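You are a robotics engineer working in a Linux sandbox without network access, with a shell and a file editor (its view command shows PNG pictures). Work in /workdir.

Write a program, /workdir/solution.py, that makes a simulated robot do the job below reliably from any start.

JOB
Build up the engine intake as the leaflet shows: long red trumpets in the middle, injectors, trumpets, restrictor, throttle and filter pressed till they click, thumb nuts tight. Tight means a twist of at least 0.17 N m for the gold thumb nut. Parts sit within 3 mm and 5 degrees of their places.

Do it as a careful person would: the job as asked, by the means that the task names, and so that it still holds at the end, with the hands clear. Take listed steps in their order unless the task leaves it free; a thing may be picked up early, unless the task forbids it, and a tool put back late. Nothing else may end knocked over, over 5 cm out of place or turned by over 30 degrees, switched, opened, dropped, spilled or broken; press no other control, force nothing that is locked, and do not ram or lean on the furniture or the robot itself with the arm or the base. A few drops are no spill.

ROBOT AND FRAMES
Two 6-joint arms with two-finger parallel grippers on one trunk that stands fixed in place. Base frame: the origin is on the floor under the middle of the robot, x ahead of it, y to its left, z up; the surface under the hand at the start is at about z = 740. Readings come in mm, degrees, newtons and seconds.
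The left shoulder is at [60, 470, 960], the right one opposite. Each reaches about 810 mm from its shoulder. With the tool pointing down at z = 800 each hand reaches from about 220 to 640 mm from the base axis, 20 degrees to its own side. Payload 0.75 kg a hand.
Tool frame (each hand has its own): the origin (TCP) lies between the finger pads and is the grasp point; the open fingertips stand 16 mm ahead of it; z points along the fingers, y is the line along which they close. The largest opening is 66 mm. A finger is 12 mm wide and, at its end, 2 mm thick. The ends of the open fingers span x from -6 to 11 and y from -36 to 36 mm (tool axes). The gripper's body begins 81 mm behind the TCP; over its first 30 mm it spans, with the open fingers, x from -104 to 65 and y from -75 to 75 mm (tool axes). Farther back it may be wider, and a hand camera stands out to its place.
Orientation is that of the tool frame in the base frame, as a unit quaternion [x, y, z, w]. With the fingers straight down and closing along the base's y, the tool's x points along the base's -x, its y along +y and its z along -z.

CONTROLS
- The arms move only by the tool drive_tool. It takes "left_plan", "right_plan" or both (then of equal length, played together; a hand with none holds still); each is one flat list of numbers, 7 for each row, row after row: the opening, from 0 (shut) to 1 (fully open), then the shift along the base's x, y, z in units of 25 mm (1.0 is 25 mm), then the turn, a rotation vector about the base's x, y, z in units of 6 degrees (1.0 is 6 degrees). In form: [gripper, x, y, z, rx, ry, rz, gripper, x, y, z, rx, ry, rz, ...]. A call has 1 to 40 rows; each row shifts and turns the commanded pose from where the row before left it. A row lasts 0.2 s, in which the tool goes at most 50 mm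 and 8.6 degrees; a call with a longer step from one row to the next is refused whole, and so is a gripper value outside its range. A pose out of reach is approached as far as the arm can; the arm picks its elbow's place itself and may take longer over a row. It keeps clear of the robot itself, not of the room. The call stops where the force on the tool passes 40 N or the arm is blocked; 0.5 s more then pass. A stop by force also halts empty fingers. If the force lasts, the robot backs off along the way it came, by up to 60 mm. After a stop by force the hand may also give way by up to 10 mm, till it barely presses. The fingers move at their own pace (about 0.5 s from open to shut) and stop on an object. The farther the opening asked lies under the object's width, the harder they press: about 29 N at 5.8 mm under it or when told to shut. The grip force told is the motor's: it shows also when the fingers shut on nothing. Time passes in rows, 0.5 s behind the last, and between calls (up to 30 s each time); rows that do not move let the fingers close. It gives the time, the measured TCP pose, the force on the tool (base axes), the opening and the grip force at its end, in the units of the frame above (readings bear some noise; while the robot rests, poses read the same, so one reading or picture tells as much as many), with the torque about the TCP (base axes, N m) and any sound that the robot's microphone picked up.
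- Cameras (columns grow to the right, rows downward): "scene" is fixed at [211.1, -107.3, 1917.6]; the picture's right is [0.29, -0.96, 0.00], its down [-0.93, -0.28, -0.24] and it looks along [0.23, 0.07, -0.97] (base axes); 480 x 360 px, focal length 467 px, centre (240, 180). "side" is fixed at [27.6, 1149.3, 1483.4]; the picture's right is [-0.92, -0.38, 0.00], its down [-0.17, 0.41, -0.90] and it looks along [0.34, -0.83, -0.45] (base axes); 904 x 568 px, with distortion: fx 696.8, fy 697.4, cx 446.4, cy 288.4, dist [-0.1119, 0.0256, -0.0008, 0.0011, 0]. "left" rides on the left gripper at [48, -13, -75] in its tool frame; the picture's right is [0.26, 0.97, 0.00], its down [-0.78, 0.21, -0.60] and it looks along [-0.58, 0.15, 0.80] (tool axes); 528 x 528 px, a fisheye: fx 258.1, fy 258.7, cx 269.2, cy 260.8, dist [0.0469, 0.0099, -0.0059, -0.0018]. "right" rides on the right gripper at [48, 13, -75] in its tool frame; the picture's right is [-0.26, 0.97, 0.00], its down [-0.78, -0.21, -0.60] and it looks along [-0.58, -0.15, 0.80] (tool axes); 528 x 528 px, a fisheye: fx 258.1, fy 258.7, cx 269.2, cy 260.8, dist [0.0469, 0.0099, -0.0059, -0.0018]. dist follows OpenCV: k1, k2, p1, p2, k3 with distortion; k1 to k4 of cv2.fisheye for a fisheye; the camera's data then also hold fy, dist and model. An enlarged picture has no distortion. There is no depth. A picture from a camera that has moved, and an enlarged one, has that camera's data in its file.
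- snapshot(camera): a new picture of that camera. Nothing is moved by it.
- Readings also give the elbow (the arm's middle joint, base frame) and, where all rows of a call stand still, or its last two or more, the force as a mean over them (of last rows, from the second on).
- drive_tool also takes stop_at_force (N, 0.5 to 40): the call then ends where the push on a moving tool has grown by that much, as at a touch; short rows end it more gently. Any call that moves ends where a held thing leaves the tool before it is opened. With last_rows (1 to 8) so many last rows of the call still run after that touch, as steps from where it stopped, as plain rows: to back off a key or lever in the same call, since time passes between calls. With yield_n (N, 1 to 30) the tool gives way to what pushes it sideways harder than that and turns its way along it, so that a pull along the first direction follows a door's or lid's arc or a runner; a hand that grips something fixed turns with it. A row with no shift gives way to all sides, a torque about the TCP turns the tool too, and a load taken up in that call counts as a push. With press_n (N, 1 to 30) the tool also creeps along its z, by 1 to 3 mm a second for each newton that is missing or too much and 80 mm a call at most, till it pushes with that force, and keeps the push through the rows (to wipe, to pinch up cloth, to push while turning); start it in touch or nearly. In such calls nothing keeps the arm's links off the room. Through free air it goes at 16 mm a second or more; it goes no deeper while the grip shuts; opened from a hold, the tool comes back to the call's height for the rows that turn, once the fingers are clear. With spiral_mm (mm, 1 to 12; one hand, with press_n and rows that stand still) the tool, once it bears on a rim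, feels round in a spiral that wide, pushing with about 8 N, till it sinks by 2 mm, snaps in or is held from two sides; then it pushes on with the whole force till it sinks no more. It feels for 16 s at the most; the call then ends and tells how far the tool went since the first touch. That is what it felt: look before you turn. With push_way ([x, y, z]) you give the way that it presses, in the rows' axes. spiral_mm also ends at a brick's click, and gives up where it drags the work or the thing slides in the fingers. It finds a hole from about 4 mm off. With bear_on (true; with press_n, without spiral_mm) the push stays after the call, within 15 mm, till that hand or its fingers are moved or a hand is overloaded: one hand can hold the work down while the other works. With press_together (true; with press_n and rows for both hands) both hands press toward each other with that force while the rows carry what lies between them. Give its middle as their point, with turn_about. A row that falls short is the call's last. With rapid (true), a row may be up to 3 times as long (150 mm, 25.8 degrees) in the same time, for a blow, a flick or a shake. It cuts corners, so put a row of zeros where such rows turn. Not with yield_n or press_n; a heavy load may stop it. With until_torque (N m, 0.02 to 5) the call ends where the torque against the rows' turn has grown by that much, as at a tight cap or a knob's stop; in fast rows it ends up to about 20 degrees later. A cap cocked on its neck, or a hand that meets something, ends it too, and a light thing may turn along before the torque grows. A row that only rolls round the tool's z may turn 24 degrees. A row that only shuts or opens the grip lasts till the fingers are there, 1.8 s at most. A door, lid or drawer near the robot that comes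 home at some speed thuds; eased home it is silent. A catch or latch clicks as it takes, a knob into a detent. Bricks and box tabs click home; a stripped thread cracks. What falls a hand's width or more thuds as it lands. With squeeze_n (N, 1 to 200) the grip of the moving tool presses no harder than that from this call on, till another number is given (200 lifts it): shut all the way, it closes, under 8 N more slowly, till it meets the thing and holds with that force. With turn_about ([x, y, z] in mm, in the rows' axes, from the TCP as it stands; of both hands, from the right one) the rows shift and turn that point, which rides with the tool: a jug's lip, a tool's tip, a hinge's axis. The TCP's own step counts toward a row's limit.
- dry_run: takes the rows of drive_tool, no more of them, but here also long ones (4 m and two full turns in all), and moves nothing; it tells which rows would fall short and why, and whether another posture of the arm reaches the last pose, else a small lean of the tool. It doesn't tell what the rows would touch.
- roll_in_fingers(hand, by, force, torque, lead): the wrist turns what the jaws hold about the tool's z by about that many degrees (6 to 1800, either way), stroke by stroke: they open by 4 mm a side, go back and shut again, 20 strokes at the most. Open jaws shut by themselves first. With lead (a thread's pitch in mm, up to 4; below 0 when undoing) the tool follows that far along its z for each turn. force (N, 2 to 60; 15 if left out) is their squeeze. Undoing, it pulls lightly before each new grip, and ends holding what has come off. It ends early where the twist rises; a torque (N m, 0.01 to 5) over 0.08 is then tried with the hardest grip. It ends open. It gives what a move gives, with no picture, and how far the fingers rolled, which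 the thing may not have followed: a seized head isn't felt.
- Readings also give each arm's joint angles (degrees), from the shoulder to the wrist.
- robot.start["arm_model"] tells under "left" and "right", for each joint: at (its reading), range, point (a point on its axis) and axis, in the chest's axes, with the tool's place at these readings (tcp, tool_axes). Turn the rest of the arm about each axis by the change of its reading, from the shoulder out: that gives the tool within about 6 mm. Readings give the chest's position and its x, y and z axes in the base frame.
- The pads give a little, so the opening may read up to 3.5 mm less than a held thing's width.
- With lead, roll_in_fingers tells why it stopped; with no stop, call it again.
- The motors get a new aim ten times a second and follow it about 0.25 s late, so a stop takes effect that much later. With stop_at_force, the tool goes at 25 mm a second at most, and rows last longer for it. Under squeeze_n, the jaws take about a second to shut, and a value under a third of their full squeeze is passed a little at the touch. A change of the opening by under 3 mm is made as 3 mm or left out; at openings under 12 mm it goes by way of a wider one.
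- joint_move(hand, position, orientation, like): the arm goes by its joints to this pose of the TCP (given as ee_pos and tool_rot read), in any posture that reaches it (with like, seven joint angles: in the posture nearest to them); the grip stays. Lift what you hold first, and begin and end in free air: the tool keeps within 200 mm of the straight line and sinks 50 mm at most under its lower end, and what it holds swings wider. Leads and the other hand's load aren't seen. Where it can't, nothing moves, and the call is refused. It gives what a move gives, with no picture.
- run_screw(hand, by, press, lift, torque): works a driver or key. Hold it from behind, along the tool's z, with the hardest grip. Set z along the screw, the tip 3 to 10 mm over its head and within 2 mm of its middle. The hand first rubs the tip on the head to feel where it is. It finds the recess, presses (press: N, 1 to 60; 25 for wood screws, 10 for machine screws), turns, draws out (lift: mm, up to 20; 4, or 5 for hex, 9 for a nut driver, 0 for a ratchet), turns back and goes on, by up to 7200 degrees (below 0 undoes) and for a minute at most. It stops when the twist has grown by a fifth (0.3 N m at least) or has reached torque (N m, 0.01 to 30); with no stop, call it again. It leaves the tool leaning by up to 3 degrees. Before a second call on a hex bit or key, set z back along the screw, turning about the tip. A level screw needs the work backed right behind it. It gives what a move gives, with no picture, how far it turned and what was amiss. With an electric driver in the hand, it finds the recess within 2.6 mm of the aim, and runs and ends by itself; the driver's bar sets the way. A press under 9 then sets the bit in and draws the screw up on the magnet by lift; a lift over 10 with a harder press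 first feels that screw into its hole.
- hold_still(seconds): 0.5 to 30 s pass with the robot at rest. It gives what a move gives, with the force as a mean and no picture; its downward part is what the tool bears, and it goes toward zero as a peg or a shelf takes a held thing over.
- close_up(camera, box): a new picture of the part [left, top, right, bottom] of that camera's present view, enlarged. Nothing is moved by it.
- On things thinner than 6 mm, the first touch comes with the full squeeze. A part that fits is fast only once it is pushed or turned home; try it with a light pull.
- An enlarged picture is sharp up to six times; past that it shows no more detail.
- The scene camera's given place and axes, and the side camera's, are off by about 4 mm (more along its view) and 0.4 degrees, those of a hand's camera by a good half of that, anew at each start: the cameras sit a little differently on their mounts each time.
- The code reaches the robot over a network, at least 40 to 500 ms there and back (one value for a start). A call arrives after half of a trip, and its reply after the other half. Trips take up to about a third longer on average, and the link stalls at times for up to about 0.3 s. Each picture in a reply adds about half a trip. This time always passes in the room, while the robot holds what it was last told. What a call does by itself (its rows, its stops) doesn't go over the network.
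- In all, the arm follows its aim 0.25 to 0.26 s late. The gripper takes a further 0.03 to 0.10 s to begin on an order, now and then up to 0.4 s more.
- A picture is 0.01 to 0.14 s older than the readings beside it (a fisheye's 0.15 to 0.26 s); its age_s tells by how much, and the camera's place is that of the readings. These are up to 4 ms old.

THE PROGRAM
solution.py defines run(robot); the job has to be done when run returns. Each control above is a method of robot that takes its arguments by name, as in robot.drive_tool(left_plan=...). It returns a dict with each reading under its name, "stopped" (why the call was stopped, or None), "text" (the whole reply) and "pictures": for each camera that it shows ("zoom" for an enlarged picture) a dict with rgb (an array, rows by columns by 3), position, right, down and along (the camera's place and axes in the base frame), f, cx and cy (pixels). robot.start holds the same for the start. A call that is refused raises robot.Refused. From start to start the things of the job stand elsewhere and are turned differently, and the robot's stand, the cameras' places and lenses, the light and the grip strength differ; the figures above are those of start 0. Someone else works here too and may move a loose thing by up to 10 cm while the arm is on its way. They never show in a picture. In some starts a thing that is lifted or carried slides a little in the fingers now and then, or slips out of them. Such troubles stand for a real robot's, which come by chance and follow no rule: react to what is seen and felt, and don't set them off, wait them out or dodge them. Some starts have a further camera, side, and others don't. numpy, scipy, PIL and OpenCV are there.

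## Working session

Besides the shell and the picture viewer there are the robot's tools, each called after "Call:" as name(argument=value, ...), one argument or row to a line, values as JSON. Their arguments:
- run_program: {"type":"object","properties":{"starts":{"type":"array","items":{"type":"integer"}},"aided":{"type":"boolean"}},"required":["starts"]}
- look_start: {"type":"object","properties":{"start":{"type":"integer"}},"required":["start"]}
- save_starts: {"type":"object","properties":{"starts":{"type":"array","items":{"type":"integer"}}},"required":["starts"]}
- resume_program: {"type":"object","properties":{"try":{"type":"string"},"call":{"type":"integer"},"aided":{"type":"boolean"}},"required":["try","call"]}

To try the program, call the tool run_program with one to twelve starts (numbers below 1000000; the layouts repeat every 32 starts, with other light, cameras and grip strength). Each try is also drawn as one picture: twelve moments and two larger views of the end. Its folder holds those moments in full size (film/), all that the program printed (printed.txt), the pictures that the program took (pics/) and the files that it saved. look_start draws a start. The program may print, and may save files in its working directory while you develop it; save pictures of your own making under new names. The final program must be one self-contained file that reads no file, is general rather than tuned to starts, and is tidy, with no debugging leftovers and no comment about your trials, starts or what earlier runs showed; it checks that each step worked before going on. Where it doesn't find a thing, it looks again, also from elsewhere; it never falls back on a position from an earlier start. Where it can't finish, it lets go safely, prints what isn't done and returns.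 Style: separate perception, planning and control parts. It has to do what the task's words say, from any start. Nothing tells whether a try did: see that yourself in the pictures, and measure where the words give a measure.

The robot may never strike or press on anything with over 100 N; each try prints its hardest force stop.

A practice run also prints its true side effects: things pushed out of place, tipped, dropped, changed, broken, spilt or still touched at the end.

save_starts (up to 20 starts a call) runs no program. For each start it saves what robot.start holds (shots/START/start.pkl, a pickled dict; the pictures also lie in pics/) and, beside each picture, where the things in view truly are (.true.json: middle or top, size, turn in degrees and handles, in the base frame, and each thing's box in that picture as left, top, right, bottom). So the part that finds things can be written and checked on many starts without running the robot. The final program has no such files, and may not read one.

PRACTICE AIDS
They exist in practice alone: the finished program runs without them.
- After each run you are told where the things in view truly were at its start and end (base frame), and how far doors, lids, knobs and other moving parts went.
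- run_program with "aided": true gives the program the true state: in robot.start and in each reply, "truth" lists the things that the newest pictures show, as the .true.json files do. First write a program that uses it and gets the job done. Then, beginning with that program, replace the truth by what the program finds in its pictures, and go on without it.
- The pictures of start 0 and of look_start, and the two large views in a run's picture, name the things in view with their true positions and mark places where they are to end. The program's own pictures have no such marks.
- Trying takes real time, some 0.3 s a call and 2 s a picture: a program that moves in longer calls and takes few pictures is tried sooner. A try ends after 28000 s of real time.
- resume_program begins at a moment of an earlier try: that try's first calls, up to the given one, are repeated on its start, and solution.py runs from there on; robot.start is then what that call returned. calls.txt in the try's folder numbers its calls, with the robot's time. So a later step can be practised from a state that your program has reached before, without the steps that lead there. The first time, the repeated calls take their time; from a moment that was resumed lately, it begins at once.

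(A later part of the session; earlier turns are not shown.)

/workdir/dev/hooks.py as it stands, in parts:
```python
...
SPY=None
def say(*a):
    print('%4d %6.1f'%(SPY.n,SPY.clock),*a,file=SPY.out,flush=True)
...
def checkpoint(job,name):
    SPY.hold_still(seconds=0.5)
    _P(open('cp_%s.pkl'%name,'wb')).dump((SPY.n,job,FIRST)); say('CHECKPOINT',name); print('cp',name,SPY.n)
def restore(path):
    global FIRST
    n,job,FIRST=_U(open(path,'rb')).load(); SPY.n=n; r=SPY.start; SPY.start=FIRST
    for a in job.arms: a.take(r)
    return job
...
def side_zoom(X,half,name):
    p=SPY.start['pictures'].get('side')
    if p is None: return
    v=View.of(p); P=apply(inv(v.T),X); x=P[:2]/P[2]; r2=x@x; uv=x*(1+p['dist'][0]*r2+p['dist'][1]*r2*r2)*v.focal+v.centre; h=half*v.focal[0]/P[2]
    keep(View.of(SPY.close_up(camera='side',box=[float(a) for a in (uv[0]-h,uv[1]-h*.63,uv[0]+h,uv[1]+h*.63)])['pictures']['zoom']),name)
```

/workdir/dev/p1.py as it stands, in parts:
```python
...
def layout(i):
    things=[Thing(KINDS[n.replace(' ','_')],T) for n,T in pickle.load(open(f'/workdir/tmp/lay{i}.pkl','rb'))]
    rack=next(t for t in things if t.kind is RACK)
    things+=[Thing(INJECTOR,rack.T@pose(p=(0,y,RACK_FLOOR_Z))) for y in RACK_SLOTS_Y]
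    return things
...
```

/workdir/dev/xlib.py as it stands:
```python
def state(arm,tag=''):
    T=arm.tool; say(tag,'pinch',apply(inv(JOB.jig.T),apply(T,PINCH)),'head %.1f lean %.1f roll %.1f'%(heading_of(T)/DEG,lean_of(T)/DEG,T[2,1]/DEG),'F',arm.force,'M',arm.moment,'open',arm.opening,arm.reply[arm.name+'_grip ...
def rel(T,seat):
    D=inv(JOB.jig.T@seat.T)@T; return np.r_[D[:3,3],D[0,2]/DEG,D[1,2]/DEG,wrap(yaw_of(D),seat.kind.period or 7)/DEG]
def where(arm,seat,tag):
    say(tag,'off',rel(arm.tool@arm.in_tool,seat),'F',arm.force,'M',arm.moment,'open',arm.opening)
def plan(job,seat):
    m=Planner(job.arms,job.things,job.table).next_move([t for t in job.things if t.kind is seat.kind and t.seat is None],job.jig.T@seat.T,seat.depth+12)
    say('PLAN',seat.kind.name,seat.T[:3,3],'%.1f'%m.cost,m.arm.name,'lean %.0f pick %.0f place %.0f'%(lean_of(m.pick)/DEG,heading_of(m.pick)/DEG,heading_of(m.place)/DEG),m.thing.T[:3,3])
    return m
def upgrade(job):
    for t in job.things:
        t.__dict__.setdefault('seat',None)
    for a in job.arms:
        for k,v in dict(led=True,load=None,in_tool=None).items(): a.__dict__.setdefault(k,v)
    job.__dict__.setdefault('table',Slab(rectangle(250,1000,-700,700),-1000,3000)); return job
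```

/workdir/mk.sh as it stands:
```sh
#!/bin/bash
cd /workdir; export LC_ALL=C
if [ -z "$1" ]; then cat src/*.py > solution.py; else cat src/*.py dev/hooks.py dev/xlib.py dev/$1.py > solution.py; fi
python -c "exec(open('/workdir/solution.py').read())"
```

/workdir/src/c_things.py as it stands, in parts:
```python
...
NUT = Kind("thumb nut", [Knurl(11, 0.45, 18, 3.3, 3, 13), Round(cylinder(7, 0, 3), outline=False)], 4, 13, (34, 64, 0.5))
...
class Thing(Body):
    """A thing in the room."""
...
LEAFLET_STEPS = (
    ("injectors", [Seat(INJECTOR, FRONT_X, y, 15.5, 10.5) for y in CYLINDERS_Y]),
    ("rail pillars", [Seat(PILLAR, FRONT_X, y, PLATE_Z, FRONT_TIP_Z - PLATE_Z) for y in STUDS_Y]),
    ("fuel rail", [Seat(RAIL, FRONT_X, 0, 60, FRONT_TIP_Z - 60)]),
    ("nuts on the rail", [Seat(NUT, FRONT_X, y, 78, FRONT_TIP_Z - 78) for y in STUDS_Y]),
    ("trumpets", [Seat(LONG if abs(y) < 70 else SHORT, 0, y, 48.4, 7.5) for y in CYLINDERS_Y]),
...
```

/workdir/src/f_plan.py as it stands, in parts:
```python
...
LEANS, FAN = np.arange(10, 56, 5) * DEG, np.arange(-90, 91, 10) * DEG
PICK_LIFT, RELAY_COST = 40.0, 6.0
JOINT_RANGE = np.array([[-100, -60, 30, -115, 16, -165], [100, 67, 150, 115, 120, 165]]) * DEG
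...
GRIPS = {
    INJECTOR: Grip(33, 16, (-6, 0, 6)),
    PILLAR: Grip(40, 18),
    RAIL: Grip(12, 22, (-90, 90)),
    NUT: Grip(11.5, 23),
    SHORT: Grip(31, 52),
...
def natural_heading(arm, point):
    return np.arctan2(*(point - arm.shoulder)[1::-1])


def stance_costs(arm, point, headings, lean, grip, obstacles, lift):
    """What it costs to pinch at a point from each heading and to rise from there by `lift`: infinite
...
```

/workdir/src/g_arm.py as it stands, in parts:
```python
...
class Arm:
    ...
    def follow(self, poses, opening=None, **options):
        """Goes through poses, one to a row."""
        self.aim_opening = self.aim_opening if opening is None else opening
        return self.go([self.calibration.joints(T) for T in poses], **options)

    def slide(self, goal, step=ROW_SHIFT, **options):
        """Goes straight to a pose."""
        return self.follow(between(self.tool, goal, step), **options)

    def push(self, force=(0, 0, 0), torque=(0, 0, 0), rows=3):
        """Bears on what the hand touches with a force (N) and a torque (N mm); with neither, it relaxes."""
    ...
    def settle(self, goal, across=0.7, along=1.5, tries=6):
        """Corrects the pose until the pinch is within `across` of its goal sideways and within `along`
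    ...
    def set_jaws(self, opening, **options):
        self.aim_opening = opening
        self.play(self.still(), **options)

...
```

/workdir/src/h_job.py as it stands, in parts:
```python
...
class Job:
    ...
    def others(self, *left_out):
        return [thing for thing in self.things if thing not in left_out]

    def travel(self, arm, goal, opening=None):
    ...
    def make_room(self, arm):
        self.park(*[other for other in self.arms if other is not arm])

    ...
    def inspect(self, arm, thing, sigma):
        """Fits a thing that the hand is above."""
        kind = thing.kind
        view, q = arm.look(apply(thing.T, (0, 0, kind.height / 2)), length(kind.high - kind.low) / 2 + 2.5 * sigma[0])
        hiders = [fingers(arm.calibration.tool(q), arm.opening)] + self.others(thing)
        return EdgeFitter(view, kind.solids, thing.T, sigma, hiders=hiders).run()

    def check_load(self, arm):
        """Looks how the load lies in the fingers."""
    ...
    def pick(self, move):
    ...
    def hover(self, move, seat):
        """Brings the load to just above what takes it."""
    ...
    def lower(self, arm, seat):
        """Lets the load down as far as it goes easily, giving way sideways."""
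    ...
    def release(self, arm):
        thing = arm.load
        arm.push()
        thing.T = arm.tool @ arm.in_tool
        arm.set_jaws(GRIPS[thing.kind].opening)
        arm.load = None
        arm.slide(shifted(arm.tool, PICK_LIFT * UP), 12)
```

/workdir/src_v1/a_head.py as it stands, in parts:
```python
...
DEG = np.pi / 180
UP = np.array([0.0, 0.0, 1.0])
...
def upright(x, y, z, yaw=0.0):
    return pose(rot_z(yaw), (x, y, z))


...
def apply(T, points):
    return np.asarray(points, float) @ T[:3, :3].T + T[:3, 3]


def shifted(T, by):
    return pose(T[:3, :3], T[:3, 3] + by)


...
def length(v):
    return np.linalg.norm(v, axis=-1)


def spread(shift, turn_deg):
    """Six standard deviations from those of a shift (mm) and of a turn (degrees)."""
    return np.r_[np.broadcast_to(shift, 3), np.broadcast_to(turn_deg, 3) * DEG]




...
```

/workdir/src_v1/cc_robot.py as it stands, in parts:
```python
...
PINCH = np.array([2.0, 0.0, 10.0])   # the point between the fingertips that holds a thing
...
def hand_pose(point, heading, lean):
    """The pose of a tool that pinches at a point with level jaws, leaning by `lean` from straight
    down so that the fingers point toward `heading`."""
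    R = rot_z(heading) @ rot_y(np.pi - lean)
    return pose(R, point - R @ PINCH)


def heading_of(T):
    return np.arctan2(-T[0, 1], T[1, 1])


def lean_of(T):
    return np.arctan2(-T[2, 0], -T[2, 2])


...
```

```bash
cd /workdir && tail -n +16 runs/015_start0/log.txt | cut -c1-150 | grep -v 'fit jig' | sed 's/  */ /g'
```

```text
 41 98.9 PLAN injector [ -78. -105. 15.5] 3.5 right lean 45 pick 13 place 6 [405.84 -6.55 746.44]
 43 101.2 fit injector sup 0.63 n 221 [-2.17 -0.12 1.03 -0.02 -0.06 0.35] 0.4s
 48 108.1 fit injector sup 0.65 n 280 [-0.55 0.12 0.66 0.04 -0.99 -0.24] 0.1s
 50 112.0 fit injector sup 0.59 n 281 [ 0.02 -0.06 0.03 -0.16 0.09 0.39] 0.1s
 57 121.8 hover off [ 0.37 -0.54 13.08 -0.54 0.97 -0.88] F [-3. -2.3 2.2] M [-0.17 -0.06 -0.32] open 14.9
 58 123.8 low off [ 3.51 0.67 1.68 -1.3 0.49 -0.8 ] F [-7.9 -7.5 9.7] M [-0.21 -0.04 -0.1 ] open 15.2
 59 125.7 push 8 off [ 3.42 0.6 1.19 -1.3 0.44 -0.9 ] F [-1.3 -2.4 11.9] M [ 0. -0.16 0.05] open 15.2
 60 127.5 push 14 off [ 3.67 0.53 0.75 -1.42 0.36 -0.75] F [-2.3 -0.6 20.4] M [-0.25 -0.2 -0.24] open 14.9
 61 129.4 ! {} ['heard: snap']
 61 129.4 push 20 off [ 1.6 -0.29 -0.96 -0.94 0.31 -0.96] F [-2.9 -2.2 24.3] M [ 0. -0.2 0.15] open 14.9
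 62 131.3 relaxed off [ 0.99 -0.18 -0.37 -0.94 0.27 -1.07] F [ 0.9 2.1 -1.1] M [-0.2 -0.05 -0.24] open 14.9
 63 131.3 fit injector sup 0.55 n 273 [-0.27 0.6 -1.51 -0.21 0.05 0.18] 0.1s
 63 131.3 seen off [ 0.02 0.52 0.88 -0.86 0. -1.05] F [ 0.9 2.1 -1.1] M [-0.2 -0.05 -0.24] open 14.9
 66 136.9 lift err [-0.34 1.68 2.29]
 67 136.9 fit injector sup 0.67 n 222 [-0.87 0.19 1.5 -0.02 -1.33 -0.88] 0.4s
 67 136.9 SEATED [-0.87 0.19 1.5 -1.33 0.03 -0.88]
 67 136.9 PLAN injector [-78. -35. 15.5] 3.7 right lean 45 pick 1 place -6 [412.58 -61.13 746.44]
 69 140.4 fit injector sup 0.56 n 223 [-1.56 0.45 1.2 -0.06 -0.05 0.38] 0.4s
 76 150.0 fit injector sup 0.60 n 257 [-0.72 0.77 0.58 -0.26 -1.38 -0.58] 0.1s
 78 152.6 fit injector sup 0.63 n 255 [-0.05 -0.05 0.15 -0.18 0.12 0.29] 0.1s
 82 158.7 hover off [-0.16 -0.63 13.22 0.19 0.33 -0.2 ] F [-5.4 -8.1 3.4] M [0.21 0. 0.23] open 14.9
 83 160.6 low off [ 0.81 0.28 1.48 -0.35 0.41 -0.33] F [ -7.9 -10.6 10.2] M [-0.15 0.03 -0.16] open 14.9
 84 162.5 push 8 off [ 1.01 0.51 1.3 -0.73 0.53 -0.37] F [ 3.1 6.4 11.9] M [-0.14 -0.16 -0.09] open 14.9
 85 164.5 push 14 off [ 1. 0.6 0.9 -0.71 0.72 -0.21] F [-1.7 -2. 19.3] M [ 0.14 -0.22 0.31] open 14.9
 86 166.3 ! {} ['heard: snap']
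 86 166.3 push 20 off [ 0.66 0. -0.21 -0.62 0.56 -0.27] F [ 3.2 4. 23.9] M [-0.03 -0.1 -0.14] open 14.9
 87 168.2 relaxed off [ 0.64 0.02 0.32 -0.74 0.53 -0.37] F [-0.8 -1.7 1.4] M [ 0.14 -0.05 0.23] open 14.9
 88 168.2 fit injector sup 0.52 n 256 [-0.07 0.06 -0.24 -0.86 -0.22 -0.35] 0.1s
 88 168.2 seen off [ 0.66 0.32 0.55 -0.99 0.18 0.48] F [-0.8 -1.7 1.4] M [ 0.14 -0.05 0.23] open 14.9
 91 173.9 lift err [ 0.25 0.99 -1.47]
 92 173.9 fit injector sup 0.67 n 218 [-0.45 0.62 1.43 -0.3 -1.3 0.51] 0.4s
 92 173.9 SEATED [-0.45 0.62 1.43 -1.3 0.3 0.51]
 92 173.9 PLAN injector [-78. 35. 15.5] 3.7 right lean 45 pick 13 place 6 [399.11 48.04 746.44]
 94 177.7 fit injector sup 0.62 n 229 [-1.69 0.27 0.94 -0.15 -0.1 0.04] 0.4s
 99 184.6 fit injector sup 0.62 n 273 [-0.7 0.67 0.94 -0.02 -1.17 -0.39] 0.1s
 101 187.5 fit injector sup 0.56 n 271 [ 0.01 0.01 -0.02 -0.13 0.03 0.08] 0.1s
 104 192.5 hover off [ 0.26 0.42 13.68 -0.13 -0.07 0.35] F [ -7.7 -12.4 3.3] M [0.29 0.14 0.22] open 14.9
 105 194.4 low off [ 0.95 0.6 1.46 -0.3 0.02 0.31] F [-10.9 -15.6 11.1] M [-0.04 0.29 0.1 ] open 14.9
 106 196.3 push 8 off [ 0.65 0.45 1.22 -0.19 0.27 0.59] F [-0.2 -0.8 12.1] M [ 0.18 -0.18 0.31] open 14.9
 107 198.2 push 14 off [ 0.55 0.04 0.93 -0.2 0.42 0.65] F [ 0.1 0.4 19.5] M [ 0. -0.13 -0.08] open 14.9
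 108 200.1 ! {} ['heard: snap']
 108 200.1 push 20 off [ 0.28 0.09 -0.17 -0.21 0.54 0.97] F [ 2.7 2.1 21.9] M [ 0.14 -0.51 0.28] open 14.9
 109 202.0 relaxed off [-0.49 -0.09 0.52 0.17 0.92 1.2 ] F [ 0.8 1.9 -2.1] M [0.1 0.22 0.22] open 14.9
 110 202.0 fit injector sup 0.57 n 268 [-0.12 0.05 -0.41 -0.07 -1.32 0.96] 0.1s
 110 202.0 seen off [ 0.05 0.45 0.92 -1.07 0.06 0.56] F [ 0.8 1.9 -2.1] M [0.1 0.22 0.22] open 14.9
 113 207.7 lift err [0.72 0.43 2.25]
 114 207.7 fit injector sup 0.67 n 222 [-0.75 0.51 1.51 -0.06 -1.2 0.65] 0.4s
 114 207.7 SEATED [-0.75 0.51 1.51 -1.2 0.05 0.65]
 114 207.7 PLAN injector [-78. 105. 15.5] 3.4 left lean 45 pick 1 place -6 [392.38 102.63 746.44]
 117 221.5 fit injector sup 0.63 n 242 [-3.05 0.17 2.22 0.04 -0.07 0.1 ] 0.4s
 124 231.1 fit injector sup 0.67 n 274 [ 0.13 0.85 -0.1 -0.36 -1.18 -0.37] 0.1s
 126 234.2 fit injector sup 0.66 n 274 [-0.03 0.03 0.04 -0.13 0.04 0.04] 0.1s
 129 239.0 hover off [-0.4 0.19 14.18 -0.12 -0.12 -0.19] F [ 0.3 -1.1 3.6] M [0.16 0.03 0.24] open 14.9
 130 240.8 low off [-0.05 -0.18 2.08 -0.41 -0.62 -0.21] F [-12.4 12.6 12.5] M [0.39 0.16 0.28] open 14.9
 131 242.7 push 8 off [-0.52 0.04 1.78 -0.31 -0.67 -0.32] F [-0.6 2.5 11.9] M [-0.19 -0.21 -0.27] open 14.9
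 132 244.6 push 14 off [-0.53 0.02 1.55 -0.2 -0.64 -0.22] F [ 1.1 0.8 16.9] M [-0.1 -0.23 -0.11] open 14.9
 133 246.5 ! {} ['heard: snap']
 133 246.5 push 20 off [-1.43 0.38 0.26 -0.04 -0.27 0.13] F [ 4.9 -7.7 22.4] M [-0.03 -0.17 0.27] open 14.9
 134 248.4 relaxed off [-1.55 0.66 0.63 0.07 -0.38 0.17] F [-1.2 4.1 -2.2] M [-0.16 -0.24 -0.2 ] open 14.9
 135 248.4 fit injector sup 0.59 n 277 [-0.11 -0.09 -0.18 0.23 -1. -0.09] 0.1s
 135 248.4 seen off [-1.04 0.38 0.83 -0.9 -0.05 0.06] F [-1.2 4.1 -2.2] M [-0.16 -0.24 -0.2 ] open 14.9
 138 254.0 lift err [-0.18 0.08 0.31]
 139 254.0 fit injector sup 0.70 n 241 [-0.79 0.61 1.94 -0.01 -1.32 0.03] 0.4s
 139 254.0 SEATED [-0.79 0.61 1.94 -1.32 0.01 0.03]
 140 256.4 CHECKPOINT injectors
 140 256.4 PLAN pillar [-78. -70. 13.9] 3.9 left lean 40 pick 15 place -74 [578.63 229.06 739.99]
 142 259.7 fit pillar sup 0.71 n 255 [ 1.1 1.56 0.28 0.24 -0.36 -0. ] 0.4s
 152 273.0 fit pillar sup 0.66 n 203 [ 0.6 1.41 -1.15 0.2 -0.75 -0.22] 0.1s
 154 278.6 fit pillar sup 0.75 n 202 [ 0.39 -0.06 -0.76 -0.18 -0.63 0.13] 0.1s
 159 285.7 hover off [ 0.24 0.28 79.99 -0.01 -0.03 -88.8 ] F [-9.8 11.3 -1.2] M [-0.16 -0.09 0.06] open 16.4
 166 299.1 low off [ 0.99 -1.07 3.02 -0.29 0.46 -88.82] F [ 6.8 -6.4 1.9] M [ 0.24 0.06 -0.13] open 15.8
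 167 301.0 push 6 off [ -0.01 0.1 1.14 -0.36 0.74 -88.61] F [ 4.1 -8. 2. ] M [-0.18 -0.27 0.09] open 15.8
 168 303.0 relaxed off [ 0.08 -0. 1.31 -0.4 0.91 -88.17] F [ 14. -18.4 -9.4] M [-0.24 -0.16 0.1 ] open 15.8
 169 303.0 fit pillar sup 0.47 n 201 [-0.25 0.03 0.12 0.05 -0.36 -0.04] 0.1s
 169 303.0 seen off [ 0.21 -0.5 1.37 -0.45 1.28 -88.18] F [ 14. -18.4 -9.4] M [-0.24 -0.16 0.1 ] open 15.8
 172 308.6 lift err [-1.2 -0.12 4.82]
 173 308.6 fit pillar sup 0.75 n 218 [ 0.22 0.61 0.72 -0.37 -0.26 0. ] 0.3s
 173 308.6 SEATED [ 0.22 0.61 0.72 -0.26 0.37 0. ]
 173 308.6 PLAN pillar [-78. 70. 13.9] 2.4 left lean 35 pick -24 place -76 [701.11 182.67 740.01]
 175 313.9 fit pillar sup 0.78 n 255 [ 1.92 1.32 0.06 -0.01 -0.41 -0. ] 0.4s
 184 326.0 fit pillar sup 0.65 n 205 [ 0.06 0.77 -1.02 -0.02 -0.86 0.02] 0.1s
 186 330.4 fit pillar sup 0.76 n 205 [-0.02 -0. 0.16 -0.08 0.05 0.06] 0.1s
 194 341.9 hover off [ 1.24 -0.03 80.7 -0.27 0.12 -51.16] F [-10.4 8.5 0. ] M [-0.13 -0.03 0.1 ] open 16.7
 198 350.0 low off [ 1.42 -1.48 0.73 -0.3 0.45 -51.2 ] F [-8.6 8.1 11.5] M [ 0.01 -0.03 -0.04] open 16.7
 199 351.9 push 6 off [ 1.42 -1.51 0.67 -0.39 0.7 -51.1 ] F [-3.3 0.7 9.7] M [-0.33 -0.03 0.13] open 16.7
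 200 353.7 relaxed off [ 1.29 -1.36 0.84 -0.37 0.54 -51.09] F [-3. 2.3 -0.4] M [-0.11 -0.09 0.13] open 16.7
 201 353.7 fit pillar sup 0.46 n 204 [ 0.06 0.06 -0.41 0.02 -0.53 -0.02] 0.1s
 201 353.7 seen off [ 1.35 -1.43 1.14 -0.47 1.07 -51.09] F [-3. 2.3 -0.4] M [-0.11 -0.09 0.13] open 16.7
 204 359.4 lift err [ 1.03 -0.8 0.53]
 205 359.4 fit pillar sup 0.72 n 225 [ 0.98 -0.03 0.56 -0.02 -0.12 -0. ] 0.3s
 205 359.4 SEATED [ 0.98 -0.03 0.56 -0.12 0.02 0. ]
 206 361.5 CHECKPOINT rail_pillars
 206 361.5 PLAN fuel rail [-78. 0. 60.] 1.7 right lean 15 pick 97 place 90 [302.32 -78.02 739.93]
 209 374.1 fit fuel_rail sup 0.65 n 347 [-0.18 -0.56 -0.1 -0.15 -0.04 -0.21] 0.5s
 215 382.5 fit fuel_rail sup 0.77 n 427 [-0.21 0.76 0.27 0.16 0.17 0.03] 0.2s
 217 386.5 fit fuel_rail sup 0.77 n 426 [-0.02 0.02 0.02 0.01 -0. -0.04] 0.2s
 225 397.3 hover off [-0.6 -1.61 32.04 0.66 0.44 0.12] F [-7.3 -6. -3.8] M [ 0.07 -0.12 -0.05] open 22.0
 227 401.2 low off [-0.25 -0.87 1.25 0.5 0.66 -0.39] F [2.1 2.1 2.5] M [-0.23 0.21 0.1 ] open 22.0
 228 403.1 push 6 off [-0.8 -1.04 0.57 0.63 0.83 -0.21] F [-5.7 -4.5 1.7] M [ 0.43 -0.22 -0.1 ] open 22.0
 229 404.9 relaxed off [-0.96 -0.99 0.97 0.54 0.92 -0.14] F [-3.9 -3.4 -7.3] M [ 0.34 -0.23 0.01] open 22.0
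 230 404.9 fit fuel_rail sup 0.80 n 404 [-0.19 0.42 0.12 0.07 -0.52 -0.03] 0.2s
 230 404.9 seen off [-1.36 -0.68 0.91 0.47 0.4 -0.14] F [-3.9 -3.4 -7.3] M [ 0.34 -0.23 0.01] open 22.0
 233 410.6 lift err [ 0.99 0.87 11.02]
 234 410.6 fit fuel_rail sup 0.84 n 322 [-0.46 -0.32 1.74 -0.19 -1.03 -0.09] 0.5s
 234 410.6 SEATED [-0.46 -0.32 1.74 -1.03 0.19 -0.09]
 235 413.1 CHECKPOINT fuel_rail
```

```bash
cd /workdir && head -c 900 shots/0/pics/000_left.true.json; cat >> src/f_plan.py <<'EOF'


def plan_strokes(arms, nut, obstacles):
    """The arm, the lean and the first and last heading for the best strokes that screw a nut down."""
    grip, options = GRIPS[NUT], []
    point = apply(nut, (0, 0, grip.height))
    for arm in arms:
        headings = natural_heading(arm, point) + np.arange(90, -91, -5) * DEG
        for lean in np.arange(0, 51, 5) * DEG:
            free = np.isfinite(stance_costs(arm, point, headings, lean, grip, obstacles, 14))
            ends = np.flatnonzero(np.diff(np.r_[0, free, 0])).reshape(-1, 2)
            options += [(min(headings[a] - headings[b - 1], LONGEST_STROKE) - lean, arm, lean, headings[a], headings[b - 1]) for a, b in ends]
    _, arm, lean, first, last = max(options, key=lambda option: option[0])
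    spare = max(first - last - LONGEST_STROKE, 0) / 2
    return arm, lean, first - spare, last + spare
EOF
sed -i 's/^PICK_LIFT, RELAY_COST = 40.0, 6.0/PICK_LIFT, RELAY_COST, LONGEST_STROKE = 40.0, 6.0, 150 * DEG/' src/f_plan.py
cd dev; cat > p2.py <<'EOF'
from p1 import *
for i in range(12):
    things=layout(i); jig=things[0]; fixed=things[:2]; out=[]
    for name,seats in LEAFLET_STEPS[:7]:
        for seat in seats:
            if seat.kind is NUT:
                a,lean,h0,h1=plan_strokes(arms,jig.T@seat.T,fixed); out.append('%s lean %2.0f span %3.0f'%(a.name[0],lean/DEG,(h0-h1)/DEG))
            fixed=fixed+[Thing(seat.kind,jig.T@seat.T)]
    print(i,' | '.join(out))
EOF
python p2.py
```

```text
{"time_s": 0.0, "things": [{"name": "rail pillar", "centre": [574.0, 230.0, 763.0], "size": [18.0, 18.0, 46.0], "yaw": -113.0, "tilt": 0, "foot_top_z": [740.0, 786.0], "box": [282, 289, 295, 315]}, {"name": "rail pillar", "centre": [697.0, 183.0, 763.0], "size": [18.0, 18.0, 46.0], "yaw": -118.0, "tilt": 0, "foot_top_z": [740.0, 786.0], "box": [240, 329, 250, 352]}, {"name": "fuel rail", "centre": [296.0, -78.0, 749.0], "size": [276.0, 22.0, 18.0], "yaw": -83.0, "tilt": 0, "foot_top_z": [740.0, 758.0], "box": [28, 35, 235, 130]}, {"name": "plenum cover", "centre": [596.0, 344.0, 778.0], "size": [290.0, 82.0, 76.0], "yaw": 1.0, "tilt": 0, "foot_top_z": [740.0, 816.0], "box": [295, 261, 394, 379]}, {"name": "fuel injector", "centre": [383.0, 102.0, 773.0], "size": [16.0, 24.0, 53.0], "yaw": -83.0, "tilt": 0, "foot_top_z": [747.0, 800.0], "box": [234, 166, 248, 189]}, {"name": "fuel injecto0 r lean  0 span 150 | l lean 20 span 150 | r lean 35 span 140 | l lean 45 span 110
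1 r lean  0 span 150 | l lean  0 span 150 | r lean 35 span 150 | l lean  5 span 150
2 r lean  0 span 150 | l lean  0 span 150 | r lean 40 span 130 | l lean 30 span 140
3 r lean  0 span 150 | l lean  0 span 150 | r lean 25 span 130 | l lean  5 span 150
4 r lean  0 span 150 | l lean 25 span 150 | r lean 30 span 140 | l lean 45 span 110
5 r lean  0 span 150 | l lean  0 span 150 | r lean 45 span 130 | l lean 35 span 130
6 r lean  5 span 150 | l lean  0 span 150 | r lean 45 span 120 | l lean 45 span 130
7 r lean 25 span 130 | l lean  0 span 150 | r lean 40 span  90 | l lean 35 span 150
8 r lean  0 span 150 | l lean  0 span 150 | r lean 30 span 140 | l lean 15 span 150
9 r lean  0 span 150 | l lean 20 span 150 | r lean 35 span 150 | l lean 45 span 110
10 r lean  0 span 150 | l lean 15 span 150 | r lean 30 span 150 | l lean 40 span 110
11 r lean  0 span 150 | l lean  0 span 150 | r lean 25 span 150 | l lean  5 span 150
```

```bash
cd /workdir && cat >> dev/xlib.py <<'EOF'
def truth(name,near=None):
    r=SPY.log[-1][3].get('truth')
    if r is None: return None
    r=r['things'] if isinstance(r,dict) else r
    L=[t for t in r if name in t['name']]
    if near is not None and L: L=[min(L,key=lambda t:length(np.array(t['centre'])-near))]
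    return [{k:v for k,v in t.items() if k not in('box','name')} for t in L]
def hold_turn(arm,point,lean,h0,h1,**kw):
    n=int(abs(h1-h0)/(7.5*DEG))+1
    return arm.follow([hand_pose(point,h0+(h1-h0)*k/n,lean) for k in range(1,n+1)],**kw)
EOF
cat > dev/x5.py <<'EOF'
def main(robot):
    global JOB
    job=JOB=restore('/workdir/runs/015_start0/cp_fuel_rail.pkl')
    seat=LEAFLET_STEPS[3][1][0]; goal=job.jig.T@seat.T
    m=plan(job,seat); arm=m.arm; nut=m.thing
    job.pick(m); say(truth('nut',nut.T[:3,3])); job.hover(m,seat); where(arm,seat,'hover'); side_zoom(goal[:3,3],50,'hover')
    job.lower(arm,seat); where(arm,seat,'low')
    arm.push((0,0,-3)); where(arm,seat,'push'); job.check_load(arm); where(arm,seat,'seen'); say(truth('nut',goal[:3,3])); side_zoom(goal[:3,3],50,'on')
    checkpoint(job,'nut_on')
    for k in range(3):
        T=arm.tool; hold_turn(arm,apply(T,PINCH)-3*UP,lean_of(T),heading_of(T),heading_of(T)-20*DEG,touching=True); where(arm,seat,'turned'); job.check_load(arm); where(arm,seat,'seen'); say(truth('nut',goal[:3,3]))
    job.release(arm)
    a2,lean,h0,h1=plan_strokes(job.arms,shifted(goal,5*UP),job.others(nut)); say(a2.name,lean/DEG,h0/DEG,h1/DEG); arm=a2; job.make_room(arm)
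    job.travel(arm,hand_pose(apply(nut.T,(0,0,35)),h0,lean),36)
    for k in range(6):
        f=job.inspect(arm,nut,spread((1.5,1.5,2),(1,1,5))); nut.T=f.T; say('NUT',rel(f.T,seat),truth('nut',goal[:3,3]))
        p=apply(upright(*f.T[:3,3]),(0,0,10)); T=hand_pose(p,h0,lean); arm.slide(T,10); arm.settle(T,1.2,1.5); state(arm,'at')
        arm.set_jaws(0,squeeze_n=200); state(arm,'shut')
        hold_turn(arm,p,lean,h0,h1,touching=True); state(arm,'turned')
        arm.push(); arm.set_jaws(36); hold_turn(arm,p,lean,h1,h0); state(arm,'back')
EOF
./mk.sh x5
```

```text
(no output)
```

Call:
resume_program(
  try="015_start0",
  call=235,
  aided=true,
)

```text
start 0: the program ran to its end; ended at 582 s after 89 calls; force stops 0; side effects: none; picture: runs/016_start0/film.png
truly, at the start (base frame, mm): rail pillar middle [574.0, 230.0, 763.0], turned -113.0 degrees; rail pillar middle [697.0, 183.0, 763.0], turned -118.0 degrees; fuel rail middle [296.0, -78.0, 749.0], turned -83.0 degrees; plenum cover middle [596.0, 344.0, 778.0], turned 1.0 degrees; fuel injector middle [383.0, 102.0, 773.0], turned -83.0 degrees; fuel injector middle [390.0, 48.0, 773.0], turned -83.0 degrees; fuel injector middle [396.0, -7.0, 773.0], turned -83.0 degrees; fuel injector middle [403.0, -61.0, 773.0], turned -83.0 degrees; gold thumb nut middle [328.0, 114.0, 746.0], turned -94.0 degrees; gold thumb nut middle [306.0, 165.0, 746.0], turned -103.0 degrees; short intake trumpet middle [344.0, -258.0, 758.0], turned -93.0 degrees; long intake trumpet middle [317.0, -342.0, 765.0], turned -124.0 degrees; long intake trumpet middle [492.0, -240.0, 765.0], turned -101.0 degrees; short intake trumpet middle [420.0, -395.0, 758.0], turned -108.0 degrees; gold thumb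 nut middle [524.0, 135.0, 746.0], turned -76.0 degrees; gold thumb nut middle [624.0, 174.0, 746.0], turned -63.0 degrees
truly, at the end (base frame, mm): rail pillar middle [477.0, -105.0, 777.0], turned 173.0 degrees; rail pillar middle [478.0, 35.0, 777.0], turned -170.0 degrees; fuel rail middle [477.0, -36.0, 809.0], turned -90.0 degrees; plenum cover middle [596.0, 344.0, 778.0], turned 1.0 degrees; fuel injector middle [473.0, 70.0, 782.0], turned -90.0 degrees; fuel injector middle [473.0, 0.0, 782.0], turned -90.0 degrees; fuel injector middle [473.0, -140.0, 782.0], turned -91.0 degrees; fuel injector middle [473.0, -70.0, 782.0], turned -90.0 degrees; gold thumb nut middle [477.0, -105.0, 828.0], turned 47.0 degrees; gold thumb nut middle [306.0, 165.0, 746.0], turned -103.0 degrees; short intake trumpet middle [344.0, -258.0, 758.0], turned -93.0 degrees; long intake trumpet middle [317.0, -342.0, 765.0], turned -124.0 degrees; long intake trumpet middle [492.0, -240.0, 765.0], turned -101.0 degrees; short intake trumpet middle [420.0, -395.0, 758.0], turned -108.0 degrees; gold thumb nut middle [524.0, 135.0, 746.0], turned -76.0 degrees; gold thumb nut middle [624.0, 174.0, 746.0], turned -63.0 degrees
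cp nut_on 260
real 96s
```

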